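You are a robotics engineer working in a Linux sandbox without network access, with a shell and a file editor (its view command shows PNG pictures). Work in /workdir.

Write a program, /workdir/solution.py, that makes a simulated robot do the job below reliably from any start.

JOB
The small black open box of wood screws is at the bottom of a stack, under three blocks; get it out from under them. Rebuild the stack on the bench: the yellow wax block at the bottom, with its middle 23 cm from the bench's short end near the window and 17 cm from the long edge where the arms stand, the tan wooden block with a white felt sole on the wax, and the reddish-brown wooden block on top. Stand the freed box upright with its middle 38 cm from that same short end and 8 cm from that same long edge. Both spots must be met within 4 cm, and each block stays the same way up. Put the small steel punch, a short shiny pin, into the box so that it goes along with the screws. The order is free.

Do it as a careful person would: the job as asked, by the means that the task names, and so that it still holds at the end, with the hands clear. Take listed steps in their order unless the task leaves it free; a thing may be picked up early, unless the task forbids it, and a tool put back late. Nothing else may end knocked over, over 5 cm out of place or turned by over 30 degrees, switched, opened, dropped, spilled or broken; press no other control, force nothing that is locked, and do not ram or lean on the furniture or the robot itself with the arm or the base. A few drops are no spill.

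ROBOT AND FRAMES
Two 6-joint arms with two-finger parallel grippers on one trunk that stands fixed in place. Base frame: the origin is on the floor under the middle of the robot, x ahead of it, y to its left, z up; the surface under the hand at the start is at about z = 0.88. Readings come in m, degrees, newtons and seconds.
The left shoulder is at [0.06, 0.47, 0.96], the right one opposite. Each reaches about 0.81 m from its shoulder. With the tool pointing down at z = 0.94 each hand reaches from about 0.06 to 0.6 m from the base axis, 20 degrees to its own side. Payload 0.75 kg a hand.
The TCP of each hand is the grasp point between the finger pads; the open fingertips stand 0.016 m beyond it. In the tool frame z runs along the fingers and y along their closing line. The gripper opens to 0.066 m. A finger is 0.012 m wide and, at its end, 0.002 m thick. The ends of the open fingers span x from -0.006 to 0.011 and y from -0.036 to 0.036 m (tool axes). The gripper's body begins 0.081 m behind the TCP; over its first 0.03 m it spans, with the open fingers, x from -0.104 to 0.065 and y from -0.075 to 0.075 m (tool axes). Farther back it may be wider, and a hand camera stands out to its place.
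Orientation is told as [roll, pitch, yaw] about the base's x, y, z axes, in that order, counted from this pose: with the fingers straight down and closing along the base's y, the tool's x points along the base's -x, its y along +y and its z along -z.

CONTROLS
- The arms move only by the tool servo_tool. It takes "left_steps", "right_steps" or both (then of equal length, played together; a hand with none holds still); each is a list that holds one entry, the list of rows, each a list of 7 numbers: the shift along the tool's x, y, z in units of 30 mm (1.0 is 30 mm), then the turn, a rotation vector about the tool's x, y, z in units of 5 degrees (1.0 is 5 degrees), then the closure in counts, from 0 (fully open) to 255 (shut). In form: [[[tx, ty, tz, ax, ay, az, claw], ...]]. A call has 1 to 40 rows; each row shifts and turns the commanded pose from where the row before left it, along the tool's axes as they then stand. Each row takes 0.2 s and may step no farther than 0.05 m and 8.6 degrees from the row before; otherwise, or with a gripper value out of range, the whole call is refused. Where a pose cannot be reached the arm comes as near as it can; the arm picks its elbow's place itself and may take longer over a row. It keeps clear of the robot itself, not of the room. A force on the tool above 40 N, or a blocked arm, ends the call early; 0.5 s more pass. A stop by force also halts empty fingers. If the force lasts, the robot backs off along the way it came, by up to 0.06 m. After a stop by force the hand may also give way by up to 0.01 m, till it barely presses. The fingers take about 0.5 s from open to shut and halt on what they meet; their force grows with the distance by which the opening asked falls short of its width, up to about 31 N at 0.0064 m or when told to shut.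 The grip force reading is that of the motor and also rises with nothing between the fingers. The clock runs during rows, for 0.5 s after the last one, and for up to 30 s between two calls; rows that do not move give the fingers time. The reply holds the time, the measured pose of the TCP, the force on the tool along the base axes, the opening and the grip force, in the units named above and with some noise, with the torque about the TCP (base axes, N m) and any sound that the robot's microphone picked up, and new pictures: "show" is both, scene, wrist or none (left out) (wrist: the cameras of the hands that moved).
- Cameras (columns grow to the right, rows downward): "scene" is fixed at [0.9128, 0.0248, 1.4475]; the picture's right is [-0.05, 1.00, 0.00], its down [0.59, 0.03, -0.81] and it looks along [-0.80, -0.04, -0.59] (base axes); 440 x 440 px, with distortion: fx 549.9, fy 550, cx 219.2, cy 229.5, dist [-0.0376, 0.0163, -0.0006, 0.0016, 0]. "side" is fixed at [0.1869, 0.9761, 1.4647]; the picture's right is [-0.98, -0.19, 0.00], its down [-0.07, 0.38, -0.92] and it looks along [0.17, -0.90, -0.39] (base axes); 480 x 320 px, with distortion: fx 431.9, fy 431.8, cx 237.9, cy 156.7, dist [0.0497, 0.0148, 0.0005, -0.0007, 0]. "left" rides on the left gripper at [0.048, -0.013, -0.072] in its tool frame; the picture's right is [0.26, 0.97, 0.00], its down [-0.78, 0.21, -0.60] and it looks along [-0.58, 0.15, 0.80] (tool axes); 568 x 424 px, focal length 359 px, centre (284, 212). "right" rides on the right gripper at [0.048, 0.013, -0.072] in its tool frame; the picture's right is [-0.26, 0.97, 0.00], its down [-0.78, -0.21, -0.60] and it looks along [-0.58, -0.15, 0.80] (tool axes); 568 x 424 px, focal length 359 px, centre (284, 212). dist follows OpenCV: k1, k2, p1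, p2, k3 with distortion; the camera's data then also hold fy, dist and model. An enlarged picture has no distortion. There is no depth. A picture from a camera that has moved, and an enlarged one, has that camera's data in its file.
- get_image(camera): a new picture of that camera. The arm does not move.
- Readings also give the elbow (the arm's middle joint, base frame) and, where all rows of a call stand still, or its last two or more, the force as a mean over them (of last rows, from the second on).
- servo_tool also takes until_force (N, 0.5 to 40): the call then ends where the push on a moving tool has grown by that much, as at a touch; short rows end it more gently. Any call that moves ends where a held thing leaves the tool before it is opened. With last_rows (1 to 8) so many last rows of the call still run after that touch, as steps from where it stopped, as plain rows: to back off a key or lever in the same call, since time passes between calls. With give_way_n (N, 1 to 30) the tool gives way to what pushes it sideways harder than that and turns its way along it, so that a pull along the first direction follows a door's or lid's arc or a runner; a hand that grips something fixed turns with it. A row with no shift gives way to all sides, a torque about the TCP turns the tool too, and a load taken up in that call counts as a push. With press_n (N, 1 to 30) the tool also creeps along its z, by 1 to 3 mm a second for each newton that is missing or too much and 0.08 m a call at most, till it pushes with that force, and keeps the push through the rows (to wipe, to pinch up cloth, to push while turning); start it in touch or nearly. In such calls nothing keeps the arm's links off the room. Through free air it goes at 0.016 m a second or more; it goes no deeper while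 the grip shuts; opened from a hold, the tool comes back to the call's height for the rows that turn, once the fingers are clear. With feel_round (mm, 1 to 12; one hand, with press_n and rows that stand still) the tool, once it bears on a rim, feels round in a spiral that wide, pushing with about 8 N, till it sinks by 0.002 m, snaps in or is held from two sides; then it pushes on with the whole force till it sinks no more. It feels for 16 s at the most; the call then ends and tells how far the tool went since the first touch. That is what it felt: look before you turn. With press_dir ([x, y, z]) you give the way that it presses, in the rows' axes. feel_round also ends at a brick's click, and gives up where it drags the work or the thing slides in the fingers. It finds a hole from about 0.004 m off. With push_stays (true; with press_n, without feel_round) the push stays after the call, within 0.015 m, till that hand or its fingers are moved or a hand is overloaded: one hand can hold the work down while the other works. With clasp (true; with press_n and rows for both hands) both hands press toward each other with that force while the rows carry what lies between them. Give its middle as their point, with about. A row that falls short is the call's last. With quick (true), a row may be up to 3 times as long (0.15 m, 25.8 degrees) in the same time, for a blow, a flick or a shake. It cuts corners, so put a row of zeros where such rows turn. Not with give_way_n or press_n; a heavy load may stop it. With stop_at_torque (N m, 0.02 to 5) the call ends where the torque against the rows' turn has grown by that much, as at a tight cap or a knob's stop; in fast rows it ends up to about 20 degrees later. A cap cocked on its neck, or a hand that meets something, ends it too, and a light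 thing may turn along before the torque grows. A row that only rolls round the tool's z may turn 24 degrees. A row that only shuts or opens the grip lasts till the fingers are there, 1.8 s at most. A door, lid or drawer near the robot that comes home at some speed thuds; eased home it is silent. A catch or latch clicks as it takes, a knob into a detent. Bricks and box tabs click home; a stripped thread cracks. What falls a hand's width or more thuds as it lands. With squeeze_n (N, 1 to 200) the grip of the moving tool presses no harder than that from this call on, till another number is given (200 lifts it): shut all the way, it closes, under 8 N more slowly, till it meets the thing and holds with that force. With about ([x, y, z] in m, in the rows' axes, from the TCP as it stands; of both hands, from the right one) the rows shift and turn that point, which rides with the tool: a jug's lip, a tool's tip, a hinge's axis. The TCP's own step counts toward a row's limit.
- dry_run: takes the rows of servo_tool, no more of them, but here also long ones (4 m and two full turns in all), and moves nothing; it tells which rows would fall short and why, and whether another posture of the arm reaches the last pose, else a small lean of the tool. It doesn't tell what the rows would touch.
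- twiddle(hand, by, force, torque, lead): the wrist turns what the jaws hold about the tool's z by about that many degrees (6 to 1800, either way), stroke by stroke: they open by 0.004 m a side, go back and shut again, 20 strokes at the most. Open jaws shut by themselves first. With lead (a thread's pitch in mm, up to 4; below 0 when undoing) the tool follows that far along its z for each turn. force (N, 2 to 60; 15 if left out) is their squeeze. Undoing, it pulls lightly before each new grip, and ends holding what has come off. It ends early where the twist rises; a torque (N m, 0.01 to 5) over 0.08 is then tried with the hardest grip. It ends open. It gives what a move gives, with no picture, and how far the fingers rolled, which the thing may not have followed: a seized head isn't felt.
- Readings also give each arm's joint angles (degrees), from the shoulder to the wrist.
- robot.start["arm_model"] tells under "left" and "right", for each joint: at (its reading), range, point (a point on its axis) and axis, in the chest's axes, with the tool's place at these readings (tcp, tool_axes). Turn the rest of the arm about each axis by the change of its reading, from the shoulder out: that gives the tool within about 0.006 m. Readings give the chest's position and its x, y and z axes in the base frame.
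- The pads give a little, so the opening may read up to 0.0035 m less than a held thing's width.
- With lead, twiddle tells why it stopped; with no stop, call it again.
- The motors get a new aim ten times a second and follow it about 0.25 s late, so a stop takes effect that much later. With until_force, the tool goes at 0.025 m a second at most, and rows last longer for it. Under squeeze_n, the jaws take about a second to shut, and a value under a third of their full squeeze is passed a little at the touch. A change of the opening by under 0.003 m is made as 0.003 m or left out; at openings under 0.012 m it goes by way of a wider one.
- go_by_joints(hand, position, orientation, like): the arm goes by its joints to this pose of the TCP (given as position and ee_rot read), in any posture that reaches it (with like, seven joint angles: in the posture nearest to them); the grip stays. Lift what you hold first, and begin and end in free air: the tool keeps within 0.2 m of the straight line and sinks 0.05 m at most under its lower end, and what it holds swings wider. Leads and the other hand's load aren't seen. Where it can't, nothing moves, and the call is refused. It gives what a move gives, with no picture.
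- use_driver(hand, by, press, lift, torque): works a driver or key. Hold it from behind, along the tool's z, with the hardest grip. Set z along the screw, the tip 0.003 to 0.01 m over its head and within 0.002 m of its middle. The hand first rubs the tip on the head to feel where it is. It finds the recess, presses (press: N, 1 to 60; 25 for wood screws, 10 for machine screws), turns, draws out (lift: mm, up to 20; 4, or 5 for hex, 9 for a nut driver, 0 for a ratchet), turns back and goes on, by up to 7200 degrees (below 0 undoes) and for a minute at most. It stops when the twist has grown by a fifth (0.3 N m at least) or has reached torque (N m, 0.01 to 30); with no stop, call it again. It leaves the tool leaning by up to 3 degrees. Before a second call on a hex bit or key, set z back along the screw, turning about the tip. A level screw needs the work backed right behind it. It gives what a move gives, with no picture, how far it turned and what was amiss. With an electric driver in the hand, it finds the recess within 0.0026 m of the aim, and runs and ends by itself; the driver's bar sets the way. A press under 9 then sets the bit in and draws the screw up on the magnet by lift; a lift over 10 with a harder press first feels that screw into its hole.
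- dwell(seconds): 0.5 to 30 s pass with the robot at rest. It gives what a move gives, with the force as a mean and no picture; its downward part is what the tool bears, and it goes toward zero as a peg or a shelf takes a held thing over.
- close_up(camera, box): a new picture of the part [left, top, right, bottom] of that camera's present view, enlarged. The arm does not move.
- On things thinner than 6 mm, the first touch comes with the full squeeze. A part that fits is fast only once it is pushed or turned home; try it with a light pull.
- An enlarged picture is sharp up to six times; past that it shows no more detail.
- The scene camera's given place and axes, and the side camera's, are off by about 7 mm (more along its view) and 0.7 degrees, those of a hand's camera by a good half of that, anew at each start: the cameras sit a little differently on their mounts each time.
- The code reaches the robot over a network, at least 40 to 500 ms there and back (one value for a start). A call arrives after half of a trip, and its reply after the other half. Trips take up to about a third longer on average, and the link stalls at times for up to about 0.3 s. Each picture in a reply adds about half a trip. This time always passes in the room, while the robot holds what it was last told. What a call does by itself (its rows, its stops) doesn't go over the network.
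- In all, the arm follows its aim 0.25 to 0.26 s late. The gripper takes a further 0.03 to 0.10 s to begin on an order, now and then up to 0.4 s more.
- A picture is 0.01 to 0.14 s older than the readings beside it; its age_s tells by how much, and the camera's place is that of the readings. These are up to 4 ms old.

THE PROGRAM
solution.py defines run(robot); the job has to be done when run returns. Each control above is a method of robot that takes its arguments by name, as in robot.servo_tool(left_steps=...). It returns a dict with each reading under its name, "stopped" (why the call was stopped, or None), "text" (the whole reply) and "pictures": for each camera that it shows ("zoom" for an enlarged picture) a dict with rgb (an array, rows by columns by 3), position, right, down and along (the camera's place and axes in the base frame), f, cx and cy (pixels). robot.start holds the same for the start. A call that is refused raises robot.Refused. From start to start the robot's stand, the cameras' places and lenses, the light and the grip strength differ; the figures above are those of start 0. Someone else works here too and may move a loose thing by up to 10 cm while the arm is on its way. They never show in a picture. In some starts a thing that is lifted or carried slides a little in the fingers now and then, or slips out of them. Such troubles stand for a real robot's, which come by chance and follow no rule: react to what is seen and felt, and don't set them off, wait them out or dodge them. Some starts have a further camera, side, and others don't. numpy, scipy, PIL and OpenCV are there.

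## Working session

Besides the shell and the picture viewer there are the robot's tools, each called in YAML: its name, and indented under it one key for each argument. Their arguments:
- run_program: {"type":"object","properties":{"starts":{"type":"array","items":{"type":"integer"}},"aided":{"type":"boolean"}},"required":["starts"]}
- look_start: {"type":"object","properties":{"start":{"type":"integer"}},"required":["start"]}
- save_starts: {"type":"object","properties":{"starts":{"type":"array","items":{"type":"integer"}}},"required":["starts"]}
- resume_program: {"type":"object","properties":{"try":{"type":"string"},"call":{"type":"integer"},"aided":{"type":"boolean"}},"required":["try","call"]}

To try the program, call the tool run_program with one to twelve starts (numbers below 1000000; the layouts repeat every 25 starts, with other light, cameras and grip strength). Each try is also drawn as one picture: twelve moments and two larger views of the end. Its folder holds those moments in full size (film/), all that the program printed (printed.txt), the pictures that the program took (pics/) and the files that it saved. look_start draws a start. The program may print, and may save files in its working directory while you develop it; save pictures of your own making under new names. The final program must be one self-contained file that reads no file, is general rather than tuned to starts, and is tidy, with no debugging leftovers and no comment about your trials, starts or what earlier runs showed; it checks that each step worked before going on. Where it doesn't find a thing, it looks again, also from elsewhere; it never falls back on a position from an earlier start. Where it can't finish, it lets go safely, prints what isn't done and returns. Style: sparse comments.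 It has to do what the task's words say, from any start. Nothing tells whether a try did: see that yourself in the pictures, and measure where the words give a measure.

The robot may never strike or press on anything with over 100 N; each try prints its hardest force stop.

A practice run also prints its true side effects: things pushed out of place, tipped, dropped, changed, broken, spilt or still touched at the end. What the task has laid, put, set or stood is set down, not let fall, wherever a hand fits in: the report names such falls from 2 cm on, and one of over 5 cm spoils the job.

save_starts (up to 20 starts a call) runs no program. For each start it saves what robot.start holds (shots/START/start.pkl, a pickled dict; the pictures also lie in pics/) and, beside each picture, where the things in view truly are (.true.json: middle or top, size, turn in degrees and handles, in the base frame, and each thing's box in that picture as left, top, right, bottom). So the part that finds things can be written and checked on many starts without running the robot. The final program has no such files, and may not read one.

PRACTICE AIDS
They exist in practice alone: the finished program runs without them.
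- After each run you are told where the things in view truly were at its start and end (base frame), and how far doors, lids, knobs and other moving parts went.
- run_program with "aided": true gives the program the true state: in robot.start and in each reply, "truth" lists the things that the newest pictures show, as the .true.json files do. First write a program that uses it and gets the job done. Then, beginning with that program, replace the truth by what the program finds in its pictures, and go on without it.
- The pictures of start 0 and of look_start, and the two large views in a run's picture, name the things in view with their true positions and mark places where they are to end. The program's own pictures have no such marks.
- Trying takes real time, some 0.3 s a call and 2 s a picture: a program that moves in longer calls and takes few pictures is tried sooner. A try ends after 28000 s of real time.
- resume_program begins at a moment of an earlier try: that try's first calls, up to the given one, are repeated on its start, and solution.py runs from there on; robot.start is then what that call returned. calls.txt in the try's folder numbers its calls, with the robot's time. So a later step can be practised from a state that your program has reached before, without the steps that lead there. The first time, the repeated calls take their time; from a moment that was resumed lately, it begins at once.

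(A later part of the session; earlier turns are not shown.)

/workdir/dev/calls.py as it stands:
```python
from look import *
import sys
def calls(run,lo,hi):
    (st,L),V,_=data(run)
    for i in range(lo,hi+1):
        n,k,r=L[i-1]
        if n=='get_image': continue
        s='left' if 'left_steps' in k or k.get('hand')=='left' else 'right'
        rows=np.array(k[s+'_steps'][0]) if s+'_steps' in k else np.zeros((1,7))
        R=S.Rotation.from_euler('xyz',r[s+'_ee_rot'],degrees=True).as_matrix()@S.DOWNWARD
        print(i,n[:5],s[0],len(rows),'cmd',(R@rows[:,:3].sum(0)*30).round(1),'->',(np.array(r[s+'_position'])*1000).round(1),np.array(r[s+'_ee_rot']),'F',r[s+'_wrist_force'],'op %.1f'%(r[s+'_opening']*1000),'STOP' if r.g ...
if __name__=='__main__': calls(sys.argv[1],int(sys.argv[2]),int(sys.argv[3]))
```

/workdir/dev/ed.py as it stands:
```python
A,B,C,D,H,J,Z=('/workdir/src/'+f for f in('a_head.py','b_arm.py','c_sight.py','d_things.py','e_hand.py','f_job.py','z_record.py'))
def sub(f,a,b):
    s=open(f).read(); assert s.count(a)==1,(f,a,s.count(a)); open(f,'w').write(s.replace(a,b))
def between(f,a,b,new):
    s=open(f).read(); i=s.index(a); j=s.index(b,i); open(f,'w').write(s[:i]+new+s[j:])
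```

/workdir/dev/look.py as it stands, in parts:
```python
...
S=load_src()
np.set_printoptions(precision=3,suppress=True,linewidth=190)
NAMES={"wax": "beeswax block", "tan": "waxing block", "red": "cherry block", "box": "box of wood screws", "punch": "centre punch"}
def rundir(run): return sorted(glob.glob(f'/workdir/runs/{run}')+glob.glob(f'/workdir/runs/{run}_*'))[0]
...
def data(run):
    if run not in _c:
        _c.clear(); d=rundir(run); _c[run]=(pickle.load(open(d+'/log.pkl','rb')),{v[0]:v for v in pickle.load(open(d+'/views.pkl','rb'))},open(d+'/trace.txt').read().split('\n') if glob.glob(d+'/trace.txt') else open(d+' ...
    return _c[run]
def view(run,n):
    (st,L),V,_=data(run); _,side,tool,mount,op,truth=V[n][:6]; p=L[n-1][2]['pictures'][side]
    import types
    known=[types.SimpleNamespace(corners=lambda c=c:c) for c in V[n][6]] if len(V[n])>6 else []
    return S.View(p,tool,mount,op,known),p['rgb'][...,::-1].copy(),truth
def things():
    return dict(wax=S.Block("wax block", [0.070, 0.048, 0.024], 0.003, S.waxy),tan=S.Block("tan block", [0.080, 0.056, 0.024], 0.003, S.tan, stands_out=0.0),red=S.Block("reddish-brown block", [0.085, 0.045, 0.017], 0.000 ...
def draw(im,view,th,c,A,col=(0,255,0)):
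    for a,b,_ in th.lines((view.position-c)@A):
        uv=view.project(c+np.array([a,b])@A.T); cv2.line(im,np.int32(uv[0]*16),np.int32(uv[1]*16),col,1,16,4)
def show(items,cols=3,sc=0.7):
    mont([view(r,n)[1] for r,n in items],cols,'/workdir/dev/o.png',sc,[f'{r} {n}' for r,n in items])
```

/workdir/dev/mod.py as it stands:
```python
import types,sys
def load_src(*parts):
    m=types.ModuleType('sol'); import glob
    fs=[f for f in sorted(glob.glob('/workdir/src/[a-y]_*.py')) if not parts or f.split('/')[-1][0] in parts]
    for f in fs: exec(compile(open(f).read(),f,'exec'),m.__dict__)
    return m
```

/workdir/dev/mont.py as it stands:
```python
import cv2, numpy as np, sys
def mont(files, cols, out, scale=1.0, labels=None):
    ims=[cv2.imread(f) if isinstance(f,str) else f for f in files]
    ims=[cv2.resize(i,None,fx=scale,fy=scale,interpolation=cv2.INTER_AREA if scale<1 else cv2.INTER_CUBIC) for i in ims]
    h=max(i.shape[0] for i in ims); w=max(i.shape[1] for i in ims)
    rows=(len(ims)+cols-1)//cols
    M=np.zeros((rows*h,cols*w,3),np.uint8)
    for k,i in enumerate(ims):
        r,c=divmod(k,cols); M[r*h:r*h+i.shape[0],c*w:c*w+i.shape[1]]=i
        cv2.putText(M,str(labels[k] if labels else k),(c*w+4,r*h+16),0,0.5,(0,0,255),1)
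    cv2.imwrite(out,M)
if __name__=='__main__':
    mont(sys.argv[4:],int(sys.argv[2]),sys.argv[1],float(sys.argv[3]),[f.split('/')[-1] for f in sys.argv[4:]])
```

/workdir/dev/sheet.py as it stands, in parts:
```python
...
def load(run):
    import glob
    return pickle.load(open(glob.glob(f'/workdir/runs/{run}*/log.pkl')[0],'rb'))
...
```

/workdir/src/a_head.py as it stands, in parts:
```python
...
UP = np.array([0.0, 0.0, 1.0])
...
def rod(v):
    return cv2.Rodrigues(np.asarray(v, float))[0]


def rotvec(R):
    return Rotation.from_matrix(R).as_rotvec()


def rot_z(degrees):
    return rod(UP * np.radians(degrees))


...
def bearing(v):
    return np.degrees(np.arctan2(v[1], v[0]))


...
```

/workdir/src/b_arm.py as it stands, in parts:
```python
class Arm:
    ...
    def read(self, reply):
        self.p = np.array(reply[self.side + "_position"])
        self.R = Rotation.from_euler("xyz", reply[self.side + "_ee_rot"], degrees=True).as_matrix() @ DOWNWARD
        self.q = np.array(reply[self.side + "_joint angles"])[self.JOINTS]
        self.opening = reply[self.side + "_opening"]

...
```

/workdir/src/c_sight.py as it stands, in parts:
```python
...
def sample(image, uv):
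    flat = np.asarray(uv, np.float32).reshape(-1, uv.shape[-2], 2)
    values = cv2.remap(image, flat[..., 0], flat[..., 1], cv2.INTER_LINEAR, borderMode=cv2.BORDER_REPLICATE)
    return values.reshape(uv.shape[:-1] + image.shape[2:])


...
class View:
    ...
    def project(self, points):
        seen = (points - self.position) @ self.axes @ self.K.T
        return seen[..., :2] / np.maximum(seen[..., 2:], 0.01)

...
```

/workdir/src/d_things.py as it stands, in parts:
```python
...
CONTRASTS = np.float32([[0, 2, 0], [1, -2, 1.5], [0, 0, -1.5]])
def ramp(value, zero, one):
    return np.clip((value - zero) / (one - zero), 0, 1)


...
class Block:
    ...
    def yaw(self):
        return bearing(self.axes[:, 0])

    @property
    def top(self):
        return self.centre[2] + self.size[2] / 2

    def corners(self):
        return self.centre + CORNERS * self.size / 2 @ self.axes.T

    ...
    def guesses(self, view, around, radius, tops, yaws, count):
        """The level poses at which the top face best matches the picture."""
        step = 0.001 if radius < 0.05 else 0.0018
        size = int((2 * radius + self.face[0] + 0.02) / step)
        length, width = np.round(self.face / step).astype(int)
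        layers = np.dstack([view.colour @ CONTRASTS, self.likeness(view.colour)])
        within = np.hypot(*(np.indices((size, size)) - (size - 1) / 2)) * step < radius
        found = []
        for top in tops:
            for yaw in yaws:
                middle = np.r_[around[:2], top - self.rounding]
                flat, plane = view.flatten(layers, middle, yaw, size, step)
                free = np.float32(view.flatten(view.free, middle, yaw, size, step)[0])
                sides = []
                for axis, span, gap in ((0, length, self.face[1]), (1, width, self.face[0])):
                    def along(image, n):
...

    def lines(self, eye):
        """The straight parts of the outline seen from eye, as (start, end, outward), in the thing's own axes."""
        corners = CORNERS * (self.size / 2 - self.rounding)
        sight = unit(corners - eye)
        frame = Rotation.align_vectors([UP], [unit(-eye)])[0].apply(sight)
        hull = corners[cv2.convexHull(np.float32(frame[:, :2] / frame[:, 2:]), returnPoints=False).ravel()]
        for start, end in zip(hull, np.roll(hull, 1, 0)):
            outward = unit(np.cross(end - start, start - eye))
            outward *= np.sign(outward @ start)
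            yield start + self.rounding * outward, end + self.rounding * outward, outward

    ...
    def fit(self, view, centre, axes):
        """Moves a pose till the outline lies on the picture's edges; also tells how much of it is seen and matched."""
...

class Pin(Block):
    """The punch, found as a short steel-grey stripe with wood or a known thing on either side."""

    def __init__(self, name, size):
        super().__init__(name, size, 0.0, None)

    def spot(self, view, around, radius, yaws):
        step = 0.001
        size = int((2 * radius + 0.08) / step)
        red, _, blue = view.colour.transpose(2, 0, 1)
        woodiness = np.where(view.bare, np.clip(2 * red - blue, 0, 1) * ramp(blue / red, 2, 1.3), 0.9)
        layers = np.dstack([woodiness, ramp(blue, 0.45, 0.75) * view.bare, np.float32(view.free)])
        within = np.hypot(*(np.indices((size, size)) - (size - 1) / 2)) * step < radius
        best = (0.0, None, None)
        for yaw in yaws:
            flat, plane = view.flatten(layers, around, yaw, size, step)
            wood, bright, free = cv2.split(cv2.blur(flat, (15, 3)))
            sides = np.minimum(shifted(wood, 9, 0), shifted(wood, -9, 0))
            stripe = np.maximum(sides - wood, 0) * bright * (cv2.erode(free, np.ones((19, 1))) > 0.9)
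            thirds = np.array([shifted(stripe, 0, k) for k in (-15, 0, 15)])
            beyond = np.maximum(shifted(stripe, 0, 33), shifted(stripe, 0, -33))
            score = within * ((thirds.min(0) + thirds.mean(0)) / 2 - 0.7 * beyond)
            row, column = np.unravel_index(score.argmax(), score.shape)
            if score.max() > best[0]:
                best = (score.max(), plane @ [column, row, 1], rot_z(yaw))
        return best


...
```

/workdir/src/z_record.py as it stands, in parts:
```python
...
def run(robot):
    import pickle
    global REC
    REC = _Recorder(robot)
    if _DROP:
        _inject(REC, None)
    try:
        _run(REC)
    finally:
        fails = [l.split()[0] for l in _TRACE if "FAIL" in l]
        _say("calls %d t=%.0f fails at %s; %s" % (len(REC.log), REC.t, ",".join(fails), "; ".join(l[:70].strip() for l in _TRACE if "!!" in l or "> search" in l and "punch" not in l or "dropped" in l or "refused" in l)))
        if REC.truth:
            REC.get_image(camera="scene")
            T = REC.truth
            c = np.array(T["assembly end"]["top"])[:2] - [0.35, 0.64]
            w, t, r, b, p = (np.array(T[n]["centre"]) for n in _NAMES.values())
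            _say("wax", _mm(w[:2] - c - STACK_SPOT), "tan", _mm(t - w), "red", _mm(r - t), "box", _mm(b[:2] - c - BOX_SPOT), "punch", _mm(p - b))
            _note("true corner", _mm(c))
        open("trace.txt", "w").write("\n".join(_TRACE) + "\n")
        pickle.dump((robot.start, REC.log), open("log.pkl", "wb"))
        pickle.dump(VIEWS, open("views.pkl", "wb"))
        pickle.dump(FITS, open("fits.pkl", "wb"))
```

```bash
cd /workdir && sed -n 1,45p runs/021_start38/trace.txt | cut -c1-170; cd dev; python calls.py 021_start46 98 112
```

```text
3   track wax block r ok (430 -20 982) yaw 90 q 0.83 (0.8, 1.0) tw [ 0.7 -0.1  0. ] err (-0 0 -3) -0 tilt 0
3   scan wax block True 0.83 (0.8, 1.0)
5   track wax block r ok (429 -19 981) yaw 90 q 0.85 (0.83, 1.0) tw [ 0.8  0.  -0. ] err (-1 1 -4) -0 tilt 0
5 t=12 > find_corner 
7   border 0.93 (221 -400 880) -1.5
9   border 0.95 (220 -399 880) 1.5
11   border 1.01 (222 -113 880) 0.0
11 t=29 > restack 
13   track wax block r ok (429 -19 981) yaw 90 q 0.85 (0.83, 1.0) tw [ 1.   0.3 -0. ] err (-1 1 -4) -0 tilt 0
18   track wax block r ok (429 -19 981) yaw 90 q 0.85 (0.81, 1.0) tw [ 0.9  0.5 -0. ] err (-1 1 -4) -0 tilt 0
18   align wax block True h=0.032 at (429 -24 1021) lean 35
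20   track wax block r ok (429 -19 981) yaw 90 q 0.80 (0.74, 1.0) tw [ 0.7  0.4 -0. ] err (-1 1 -4) -0 tilt 0
20   align wax block True h=0.000 at (429 -22 994) lean 35
21   grasp wax block True 47.4 at (428 -21 993)
26   track wax block r FAIL (394 -171 909) yaw 90 q 0.19 (0.0, 0.78) tw [ 0.7  0.4 -0. ] tilt 0 err (-3 -16 -6) 20 tilt 90
33   touch_down  False (2 3 -10) open 47.7
37   track wax block r FAIL (394 -168 882) yaw 90 q 0.23 (0.01, 1.0) tw [ 0.7  0.4 -0. ] err (-2 -13 -33) -0 tilt 90
37 t=70 > search wax block
39   track wax block r FAIL (382 -158 878) yaw 162 q 0.30 None tw [ 0.7  0.4 -0. ] err (-14 -3 -37) -18 tilt 90
39   track wax block r FAIL (384 -153 878) yaw 174 q 0.31 None tw [ 0.7  0.4 -0. ] err (-12 2 -37) -6 tilt 90
39   track wax block r FAIL (385 -153 888) yaw 168 q 0.28 None tw [ 0.7  0.4 -0. ] err (-11 2 -27) -12 tilt 90
39   scan wax block False 0.28 None
41   track wax block r FAIL (394 -141 878) yaw 84 q 0.20 None tw [ 0.7  0.4 -0. ] err (-2 14 -37) -6 tilt 90
41   track wax block r FAIL (391 -140 888) yaw 90 q 0.20 None tw [ 0.7  0.4 -0. ] err (-5 15 -27) 0 tilt 90
41   track wax block r FAIL (399 -167 878) yaw 168 q 0.20 None tw [ 0.7  0.4 -0. ] err (3 -12 -37) -12 tilt 90
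41   scan wax block False 0.20 None
43   track wax block r FAIL (385 -144 888) yaw 174 q 0.41 (0.49, 1.0) tw [ 0.7  0.4 -0. ] err (-11 11 -27) -6 tilt 90
43   track wax block r FAIL (381 -140 878) yaw 174 q 0.41 (0.49, 1.0) tw [ 0.7  0.4 -0. ] err (-15 15 -37) -6 tilt 90
43   track wax block r FAIL (388 -150 898) yaw 174 q 0.41 (0.49, 1.0) tw [ 0.7  0.4 -0. ] err (-8 5 -17) -6 tilt 90
43   scan wax block False 0.41 (0.49, 1.0)
45   track wax block r FAIL (402 -142 878) yaw 0 q 0.39 (0.43, 0.91) tw [ 0.7  0.4 -0. ] err (6 13 -37) 0 tilt 90
45   track wax block r FAIL (399 -146 888) yaw 6 q 0.38 (0.47, 0.91) tw [ 0.7  0.4 -0. ] err (3 9 -27) 6 tilt 90
45   track wax block r FAIL (396 -150 898) yaw 6 q 0.37 (0.46, 0.91) tw [ 0.7  0.4 -0. ] err (0 5 -17) 6 tilt 90
45   scan wax block False 0.37 (0.46, 0.91)
47   track wax block r FAIL (404 -138 878) yaw 90 q 0.12 None tw [ 0.7  0.4 -0. ] err (8 17 -37) 0 tilt 90
47   track wax block r FAIL (394 -167 878) yaw 66 q 0.13 None tw [ 0.7  0.4 -0. ] err (-2 -12 -37) -24 tilt 90
47   track wax block r FAIL (397 -163 878) yaw 54 q 0.12 None tw [ 0.7  0.4 -0. ] err (1 -8 -37) -36 tilt 90
47   scan wax block False 0.12 None
49   track wax block r FAIL (400 -161 928) yaw 0 q 0.38 (0.3, 1.0) tw [ 0.7  0.4 -0. ] err (4 -6 13) 0 tilt 90
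49   track wax block r FAIL (379 -144 898) yaw 150 q 0.33 None tw [ 0.7  0.4 -0. ] err (-17 11 -17) -30 tilt 90
49   track wax block r FAIL (372 -138 888) yaw 150 q 0.33 None tw [ 0.7  0.4 -0. ] err (-24 17 -27) -30 tilt 90
49   scan wax block False 0.33 None
51   track wax block r FAIL (384 -164 878) yaw 0 q 0.37 (0.35, 0.67) tw [ 0.7  0.4 -0. ] err (-12 -9 -37) 0 tilt 90
51   track wax block r FAIL (387 -162 888) yaw 54 q 0.32 None tw [ 0.7  0.4 -0. ] err (-9 -7 -27) -36 tilt 90
51   track wax block r FAIL (386 -169 878) yaw 24 q 0.31 None tw [ 0.7  0.4 -0. ] err (-10 -14 -37) 24 tilt 90
98 servo r 6 cmd [ -9.7  -1.9 -71.2] -> [472.2 -60.7 913.2] [ -2.2  20.4 179.9] F [4.1, 3.3, 6.3] op 31.6 
99 servo r 2 cmd [ 4.7  0.5 40.3] -> [476.7 -59.6 923.5] [ -2.9  20.6 179.6] F [-2.7, -1.9, -9.2] op 31.6 
100 servo r 2 cmd [-3.3  0.3 -3.3] -> [475.  -59.1 923.8] [ -3.1  20.6 179.5] F [19.5, 21.1, 0.1] op 31.6 
101 servo r 2 cmd [ -4.   -3.5 -35.6] -> [472.8 -60.7 913. ] [  -2.2   20.2 -180. ] F [0.9, 0.5, 3.3] op 31.6 
102 servo r 3 cmd [0. 0. 0.] -> [472.8 -61.  911.1] [ -2.1  20.3 179.8] F [5.0, 6.0, 7.5] op 5.3 
103 servo r 5 cmd [ 6.3  4.2 69.5] -> [471.4 -60.9 926.9] [  -1.7   19.4 -179.7] F [8.6, 8.6, -17.7] op 5.3 
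104 servo r 2 cmd [0.6 1.9 3.1] -> [472.7 -58.4 929.9] [ -2.2  20.1 179.8] F [23.6, 26.9, -10.1] op 5.3 
105 servo r 2 cmd [-0.9 -2.2 -0.5] -> [472.1 -58.1 930. ] [ -2.3  20.1 179.8] F [1.3, 3.2, -0.7] op 5.3 STOP
106 servo r 40 cmd [-47.1  -8.7  31.8] -> [471.5 -57.4 929.7] [  -2.4   20.1 -179.9] F [-3.4, -3.0, -2.5] op 5.3 STOP
107 servo r 40 cmd [-51.8  -0.5  36.5] -> [463.9 -51.6 919.2] [  -2.7   20.8 -179.8] F [4.5, 6.2, 0.6] op 5.3 STOP
108 servo r 6 cmd [-2.1 -0.7  0.1] -> [462.9 -51.6 919.9] [ -2.7  20.6 179.8] F [-7.0, -8.4, -3.9] op 5.3 
109 servo r 3 cmd [ 0.5  0.8 -3.8] -> [463.1 -51.3 917.8] [ -2.7  20.6 179.7] F [-0.6, 0.9, 1.3] op 5.3 
110 servo r 3 cmd [-0.  0. -4.] -> [463.4 -49.8 914.2] [ -3.2  20.7 179.7] F [-3.3, -3.9, -1.2] op 5.3 
111 servo r 3 cmd [ 0.5 -0.4 -3.8] -> [464.1 -48.9 911.6] [ -3.3  20.8 179.8] F [1.7, 2.7, 2.6] op 5.3 
112 servo r 3 cmd [0. 0. 0.] -> [464.9 -49.3 911.7] [ -3.3  21.  179.4] F [2.2, 4.5, 2.1] op 30.4 
```

```bash
cd /workdir && grep -h "track .* block" runs/0{08,09,10,11,12,13,21}*/trace.txt | grep -E "\] tilt" | awk '{for(i=1;i<=NF;i++) if($i=="tilt"){print $(i+1); break}}' | sort -n | uniq -c | tr '\n' ';'; echo; grep -E "\] tilt ([89]|[1-9][0-9])" runs/0{08,09,10,11,12,13,21}*/trace.txt | cut -c1-190; cd dev; python -c "
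from look import *
show([('021_start38',n) for n in (20,26,37,43,45,49)],3,0.7)"; python calls.py 021_start38 20 36
```

```text
     31 0;     63 1;     17 2;      2 3;      1 4;      2 5;
21 servo r 3 cmd [0. 0. 0.] -> [428.2 -21.1 992.7] [  0.9  34.5 -89.9] F [-7.1, -6.4, 2.3] op 47.4 
22 servo r 18 cmd [ -37.9 -148.8  -65.8] -> [ 399.2 -168.4  943.9] [  3.   37.5 -90.1] F [11.8, 3.6, 16.3] op 47.7 
23 servo r 4 cmd [ -6.6  -1.7 -20.6] -> [ 399.3 -171.7  941. ] [  3.1  36.4 -89.9] F [5.5, -3.7, 24.5] op 48.0 
24 servo r 4 cmd [ -4.3  -0.3 -11.7] -> [ 395.3 -173.1  924.3] [  1.5  35.1 -90. ] F [8.5, 0.6, 19.6] op 47.7 
25 servo r 2 cmd [-1.3 -0.1 -3. ] -> [ 393.8 -173.2  920.2] [  0.9  34.7 -90.1] F [9.7, -0.1, 19.5] op 47.7 
27 servo r 3 cmd [ 0.2  1.6 -9. ] -> [ 393.7 -172.2  915.1] [  1.4  35.4 -90.1] F [9.0, -2.7, 26.5] op 47.7 
28 servo r 3 cmd [-0.  -1.1 -4.8] -> [ 393.3 -171.8  910.8] [  1.4  35.1 -89.9] F [6.7, -3.7, 24.7] op 47.7 
29 servo r 3 cmd [ 0.7  0.5 -3.1] -> [ 393.4 -171.3  908.1] [  1.6  35.5 -89.8] F [7.5, -2.6, 26.2] op 47.7 
30 servo r 3 cmd [-0.8 -0.2 -4.8] -> [ 393.4 -171.   905.3] [  1.3  35.3 -90.2] F [3.3, -3.7, 24.1] op 47.7 
31 servo r 4 cmd [ 1.9 -0.9 -3.1] -> [ 393.6 -170.7  901.4] [  1.6  35.5 -89.8] F [7.7, 1.3, 27.2] op 47.7 
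32 servo r 4 cmd [-0.1 -1.  -4.8] -> [ 393.2 -171.   896.9] [  1.4  35.5 -89.9] F [7.5, 1.3, 27.2] op 47.7 
33 servo r 3 cmd [-1.3  1.6 -3.9] -> [ 393.2 -170.7  893.1] [  1.4  35.4 -89.8] F [7.2, -1.0, 26.4] op 47.7 
34 servo r 3 cmd [0. 0. 0.] -> [ 397.4 -172.6  893. ] [  1.1  35.5 -91.5] F [4.6, -1.6, 24.9] op 63.3 
35 servo r 10 cmd [ 21.8   4.7 117.1] -> [ 398.7 -170.7  962.3] [  0.9  35.7 -91.1] F [-1.1, -0.3, -10.4] op 65.4 
36 servo r 4 cmd [ -5.1 -18.6  -8.5] -> [ 396.3 -186.8  960.6] [  1.4  36.7 -89.2] F [14.6, 8.8, -2.8] op 65.4 grep: runs/008*/trace.txt: No such file or directory
grep: runs/008*/trace.txt: No such file or directory
```

View /workdir/dev/o.png

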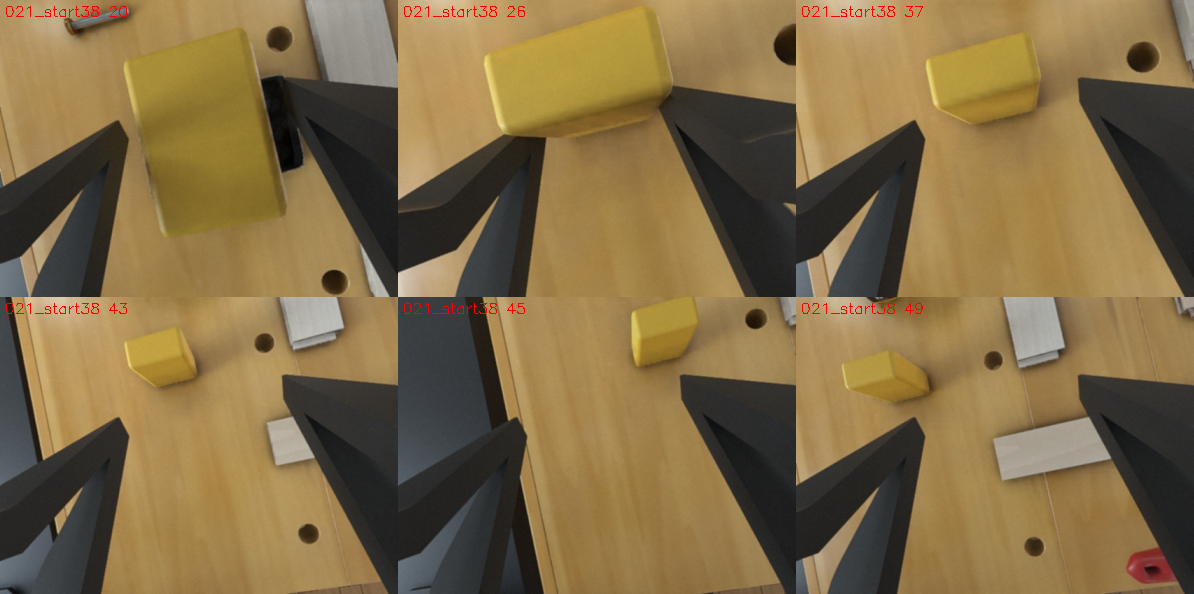

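```bash
cd /workdir/dev && cat > x2.py <<'E'
from look import *
out=[]
for d in sorted(glob.glob('/workdir/runs/*/fits.pkl')):
    run=d.split('/')[-2]
    if 'inject' in open(d.replace('fits.pkl','printed.txt')).read(): continue
    V={v[0]:v for v in pickle.load(open(d.replace('fits','views'),'rb'))}
    last={}
    for n,name,c,A,seen,exp,res in pickle.load(open(d,'rb')):
        if 'block' not in name: continue
        if V[n][4]<0.06 and name not in last:
            last[name]=1
            if res is None: print(run,n,name,'FAIL'); continue
            out.append((run,n,name[:3],(res[0]-c)*1000,np.degrees(S.rotvec(res[1]@A.T))))
a=np.array([np.r_[o[3],o[4]] for o in out]); print(len(a),a.mean(0),a.std(0))
for o in out:
    if np.linalg.norm(o[3])>3 or np.linalg.norm(o[4])>3.5: print(*o)
(st,L),V,_=data('021_start38')
for n in (20,26,37): print(V[n][5]['beeswax block'])
E
python x2.py; cat ../runs/021_start38/printed.txt | head -20
```

```text
011_start23 31 wax block FAIL
012_start23 38 wax block FAIL
013_start23 23 wax block FAIL
014_start23 24 wax block FAIL
015_start23 23 wax block FAIL
017_start23 27 wax block FAIL
018_start23 37 wax block FAIL
021_start38 26 wax block FAIL
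131 [-0.337 -0.145  0.078  0.525 -0.277  0.095] [1.086 0.397 0.762 0.873 0.527 0.314]
010_start23 68 red [-3.183 -0.157 -0.068] [ 1.539 -0.21   0.886]
011_start17 60 red [-2.666 -0.195 -2.813] [4.959 0.236 0.877]
011_start28 73 red [ 1.04  -0.296 -2.299] [ 4.857 -0.19  -0.364]
013_start23 45 tan [-3.008 -0.696  0.049] [ 0.788 -0.044  0.72 ]
021_start35 27 wax [1.183 0.196 3.124] [ 1.607  0.138 -0.315]
021_start41 77 red [-0.296  0.87  -3.029] [ 4.11  -0.356  0.078]
021_start46 23 wax [-3.028 -0.944  0.928] [0.905 0.277 0.196]
{'name': 'beeswax block', 'centre': [0.43, -0.02, 0.985], 'size': [0.07, 0.048, 0.024], 'yaw': -90.0, 'tilt': 0, 'foot_top_z': [0.973, 0.997]}
{'name': 'beeswax block', 'centre': [0.397, -0.155, 0.915], 'size': [0.07, 0.048, 0.024], 'yaw': 70.0, 'tilt': 90, 'foot_top_z': [0.88, 0.95]}
{'name': 'beeswax block', 'centre': [0.396, -0.155, 0.915], 'size': [0.07, 0.048, 0.024], 'yaw': -90.0, 'tilt': 90, 'foot_top_z': [0.88, 0.95]}
Not done: rebuild the stack, free the box and put the punch into it (the wax block can't be found).
calls 71 t=176 fails at 26,37,39,39,39,41,41,41,43,43,43,45,45,45,47,47,47,49,49,49,51,51,51,53,53,53,55,55,55,60,60,60,62,62,62,64,64,64,66,66,66,68,68,68,70,70,70; 37 t=70 > search wax block
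wax (1 10) tan (34 135 46) red (0 0 -21) box (125 -5) punch (-76 120 -21)
```

```bash
cd /workdir/dev && cat > e1.py <<'E'
from ed import *
between(D,'class Pin(Block):','        within = np.hypot(*(np.indices((size, size)) - (size - 1) / 2)) * step < radius\n        best = (0.0, None, None)','''class Pin(Block):
    """The punch, found as a short steel-grey stripe with wood all round it."""

    def __init__(self, name, size):
        super().__init__(name, size, 0.0, None)

    def spot(self, view, around, radius, yaws):
        step = 0.001
        size = int((2 * radius + 0.08) / step)
        red, _, blue = view.colour.transpose(2, 0, 1)
        woodiness = np.clip(2 * red - blue, 0, 1) * ramp(blue / red, 2, 1.3)
        layers = np.dstack([woodiness, ramp(blue, 0.45, 0.75), np.float32(view.bare)])
''')
sub(D,'''        return bearing(self.axes[:, 0])
''','''        return bearing(self.axes[:, 1]) - 90
''')
sub(D,'''        return self.centre[2] + self.size[2] / 2
''','''        return self.corners()[:, 2].max()
''')
sub(D,'''    def lines(self, eye):
        """The straight''','''    def tilted_guesses(self, view, feet, attitudes, count):
        """The poses whose outlines best match the picture, with the middle over a foot and the lowest edge at its height."""
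        layers = np.dstack([cv2.blur(view.colour @ CONTRASTS, (5, 5)), self.likeness(view.colour)])
        found = []
        for axes in attitudes:
            centres = feet + UP * (abs(axes[2]) @ self.size / 2)
            start, end, outward = np.array(list(self.lines((view.position - centres.mean(0)) @ axes))).transpose(1, 0, 2)
            points = np.linspace(start, end, 6)[1:-1]
            inner, outer = (view.project(centres[:, None] + (points + d * outward).reshape(-1, 3) @ axes.T)
                            for d in (-0.003, 0.003))
            free = sample(view.free, inner) * sample(view.free, outer)
            inner, outer = sample(layers, inner), sample(layers, outer)
            edge = np.linalg.norm((inner - outer)[..., :3], axis=2)
            worth = edge / (edge + 0.08) * inner[..., 3] * (1 - self.stands_out * outer[..., 3])
            score = np.average(np.where(free, worth, 0.35), 1, np.tile(np.linalg.norm(end - start, axis=1), 4))
            found.append((score.max(), centres[score.argmax()], axes))
        return sorted(found, key=lambda guess: -guess[0])[:count]

    def lines(self, eye):
        """The straight''')
E
python e1.py; cat > t_tumb.py <<'E'
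from look import *
import sys,time
from multiprocessing import Pool
def grid(c,r,step,zs): 
    o=np.arange(-r,r+1e-4,step); return np.array([[c[0]+x,c[1]+y,z] for x in o for y in o if np.hypot(x,y)<=r for z in zs])
ATT=[S.rot_z(y)@S.rod([0,np.radians(p),0]) for p in (15,30,45,60,75,90) for y in range(0,360 if p<90 else 180,10)]
def one(a):
    cv2.setNumThreads(1)
    run,n,k=a; v,im,t=view(run,n); th=things()[k]; T=t[NAMES[k]]; c=np.array(T['centre'])
    t0=time.time()
    g=th.tilted_guesses(v,grid(c+[0.011,-0.014,0],0.04,0.004,[0.875,0.881]),ATT,6); t1=time.time()
    fits=[th.fit(v,*x[1:]) for x in g]; i=int(np.argmax([f[3]*(f[2]>0.6) for f in fits])); b=fits[i]
    draw(im,v,th,*g[i][1:],(0,0,255)); draw(im,v,th,*b[:2])
    print(run,n,k,'t %.1f %.1f'%(t1-t0,time.time()-t1),'g',np.round([x[0] for x in g],2),'m',np.round([f[3] for f in fits],2),'seen %.2f'%b[2],'err',((b[0]-c)*1000).round(),'tilt %.0f/%s roll %.0f'%(np.degrees(np.arccos(abs(b[1][2,2]))),T['tilt'],np.degrees(np.arcsin(b[1][2,1]))),flush=True)
    return im
if __name__=='__main__':
    items=[]
    for run,lo,k in (('021_start38',37,'wax'),('019_start0',54,'tan'),('019_start2',62,'red'),('019_start3',80,'red')):
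        items+=[(run,n,k) for n in data(run)[1] if n>=lo][:4]
    ims=Pool(2).map(one,items)
    mont(ims,4,'/workdir/dev/o.png',0.62,[f'{r} {n}' for r,n,k in items])
E
python t_tumb.py
```

```text
021_start38 41 wax t 0.6 0.1 g [0.68 0.63 0.62 0.59 0.56 0.56] m [0.83 0.68 0.14 0.63 0.2  0.26] seen 0.62 err [-2. -1. -5.] tilt 90/90 roll 0
021_start38 37 wax t 0.8 0.1 g [0.84 0.79 0.77 0.76 0.7  0.61] m [0.8  0.8  0.26 0.8  0.22 0.46] seen 1.00 err [-3.  1. -5.] tilt 90/90 roll 1
021_start38 43 wax t 0.6 0.1 g [0.77 0.74 0.73 0.67 0.63 0.62] m [0.75 0.74 0.7  0.37 0.28 0.31] seen 1.00 err [-4.  0. -5.] tilt 90/90 roll 1
021_start38 39 wax t 0.6 0.1 g [0.72 0.6  0.56 0.5  0.48 0.47] m [0.78 0.76 0.29 0.14 0.15 0.09] seen 1.00 err [-3.  0. -4.] tilt 90/90 roll 0
019_start0 54 tan t 0.5 0.1 g [0.83 0.83 0.8  0.77 0.73 0.72] m [0.82 0.27 0.79 0.24 0.24 0.26] seen 1.00 err [ 0.  2. -3.] tilt 90/90 roll 0
019_start0 58 tan t 0.5 0.1 g [0.87 0.85 0.8  0.77 0.74 0.73] m [0.85 0.84 0.28 0.21 0.21 0.31] seen 1.00 err [-1.  4. -3.] tilt 90/90 roll -0
019_start0 56 tan t 0.5 0.1 g [0.75 0.72 0.71 0.69 0.69 0.69] m [0.3  0.36 0.25 0.16 0.83 0.27] seen 0.60 err [-0. -2. -3.] tilt 75/90 roll 1
019_start0 60 tan t 0.5 0.1 g [0.79 0.78 0.78 0.78 0.77 0.77] m [0.72 0.73 0.25 0.39 0.35 0.5 ] seen 0.94 err [ 1.  1. -5.] tilt 90/90 roll -1
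019_start2 62 red t 0.5 0.1 g [0.79 0.72 0.68 0.68 0.62 0.61] m [0.7  0.56 0.51 0.52 0.45 0.34] seen 1.00 err [-2.  1. -2.] tilt 46/44 roll 0
019_start2 66 red t 0.5 0.1 g [0.68 0.66 0.62 0.58 0.56 0.56] m [0.72 0.36 0.68 0.32 0.36 0.37] seen 0.78 err [-1.  3. -3.] tilt 46/44 roll 0
019_start2 64 red t 0.5 0.1 g [0.78 0.76 0.69 0.65 0.64 0.64] m [0.72 0.57 0.52 0.36 0.45 0.29] seen 1.00 err [-2.  0. -2.] tilt 45/44 roll 0
019_start2 68 red t 0.5 0.1 g [0.72 0.58 0.57 0.55 0.52 0.51] m [0.67 0.27 0.32 0.65 0.66 0.13] seen 1.00 err [ 2. -1. -5.] tilt 44/44 roll 1
019_start3 80 red t 0.5 0.1 g [0.65 0.65 0.65 0.61 0.6  0.6 ] m [0.76 0.63 0.59 0.42 0.48 0.46] seen 0.66 err [-1.  6. -4.] tilt 45/136 roll -0
019_start3 84 red t 0.6 0.1 g [0.69 0.65 0.62 0.61 0.6  0.6 ] m [0.81 0.65 0.37 0.57 0.5  0.56] seen 0.73 err [-2.  6. -4.] tilt 45/136 roll -0
019_start3 82 red t 0.6 0.1 g [0.64 0.63 0.62 0.62 0.61 0.6 ] m [0.25 0.57 0.51 0.55 0.43 0.59] seen 0.65 err [  0. -17.   3.] tilt 90/136 roll 2
019_start3 86 red t 0.7 0.1 g [0.8  0.71 0.69 0.63 0.57 0.57] m [0.74 0.48 0.47 0.43 0.34 0.21] seen 1.00 err [-1.  9. -2.] tilt 44/136 roll 1
```

View /workdir/dev/o.png

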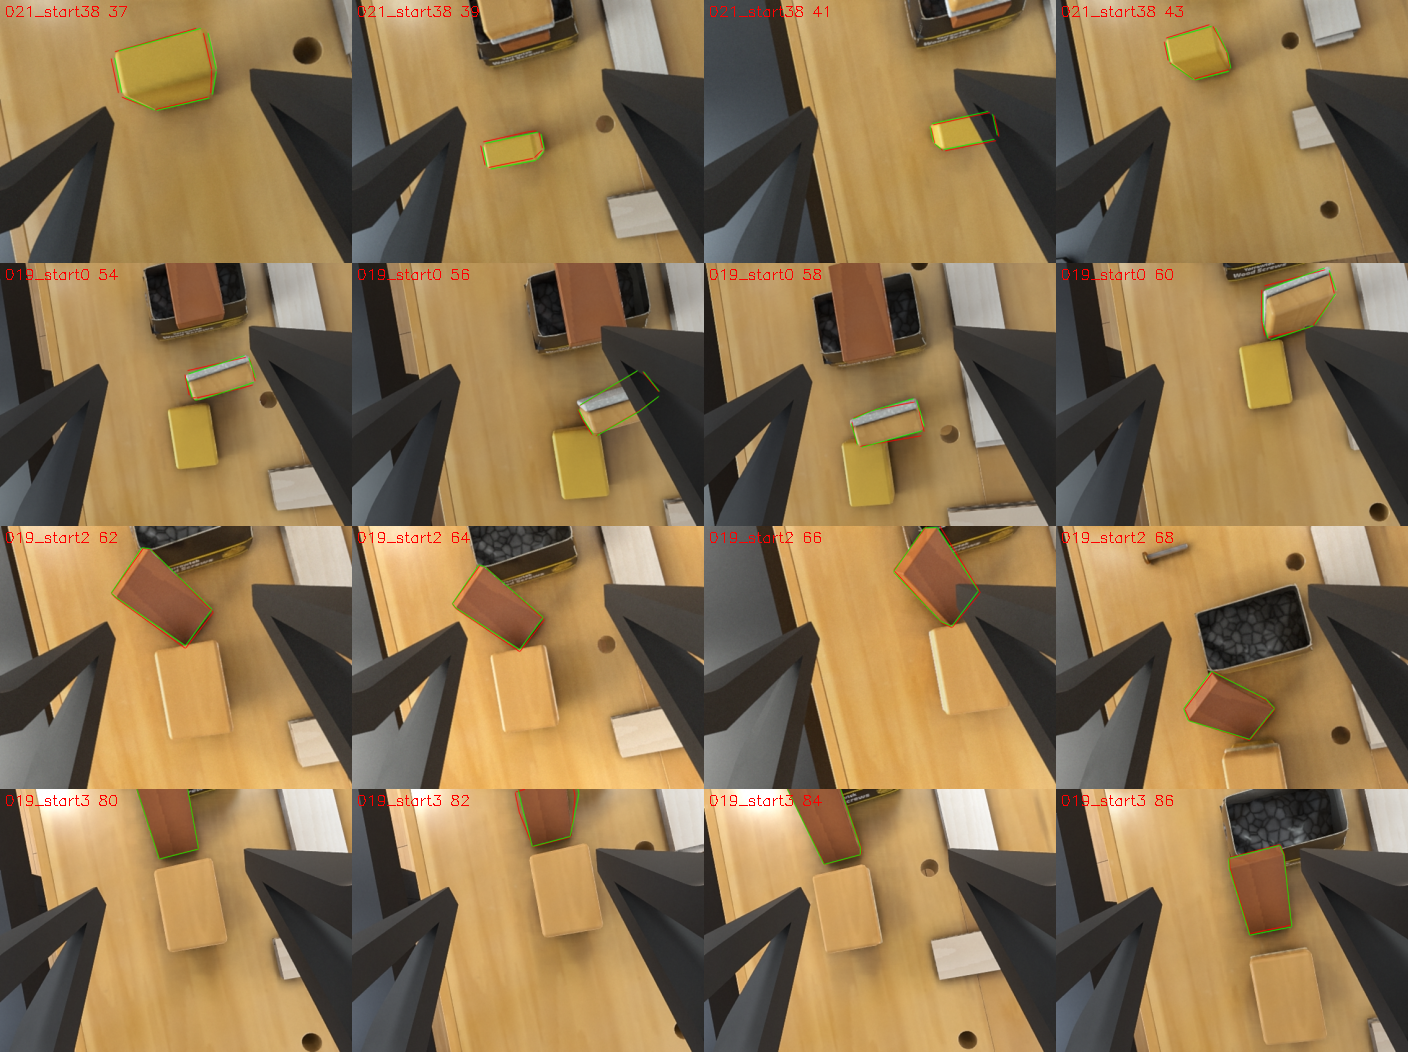

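```bash
cd /workdir/dev && grep -n "h=0.000" ../runs/021_start4[0-1]/trace.txt | cut -c1-120; python -c "
from look import *
it=[]
for r in ('021_start40','021_start41'):
    it+=[(r,int(l.split()[0])) for l in data(r)[2] if 'h=0.000' in l]
show(it,3,0.7)"
```

```text
../runs/021_start40/trace.txt:14:21   align wax block True h=0.000 at (481 -25 1002) lean 38
../runs/021_start40/trace.txt:24:39   align tan block True h=0.000 at (483 -24 977) lean 35
../runs/021_start40/trace.txt:34:62   align reddish-brown block True h=0.000 at (482 -24 960) lean 35
../runs/021_start41/trace.txt:13:19   align wax block True h=0.000 at (429 29 1000) lean 40
../runs/021_start41/trace.txt:26:50   align tan block True h=0.000 at (428 29 974) lean 35
../runs/021_start41/trace.txt:37:73   align reddish-brown block True h=0.000 at (429 30 956) lean 35
```

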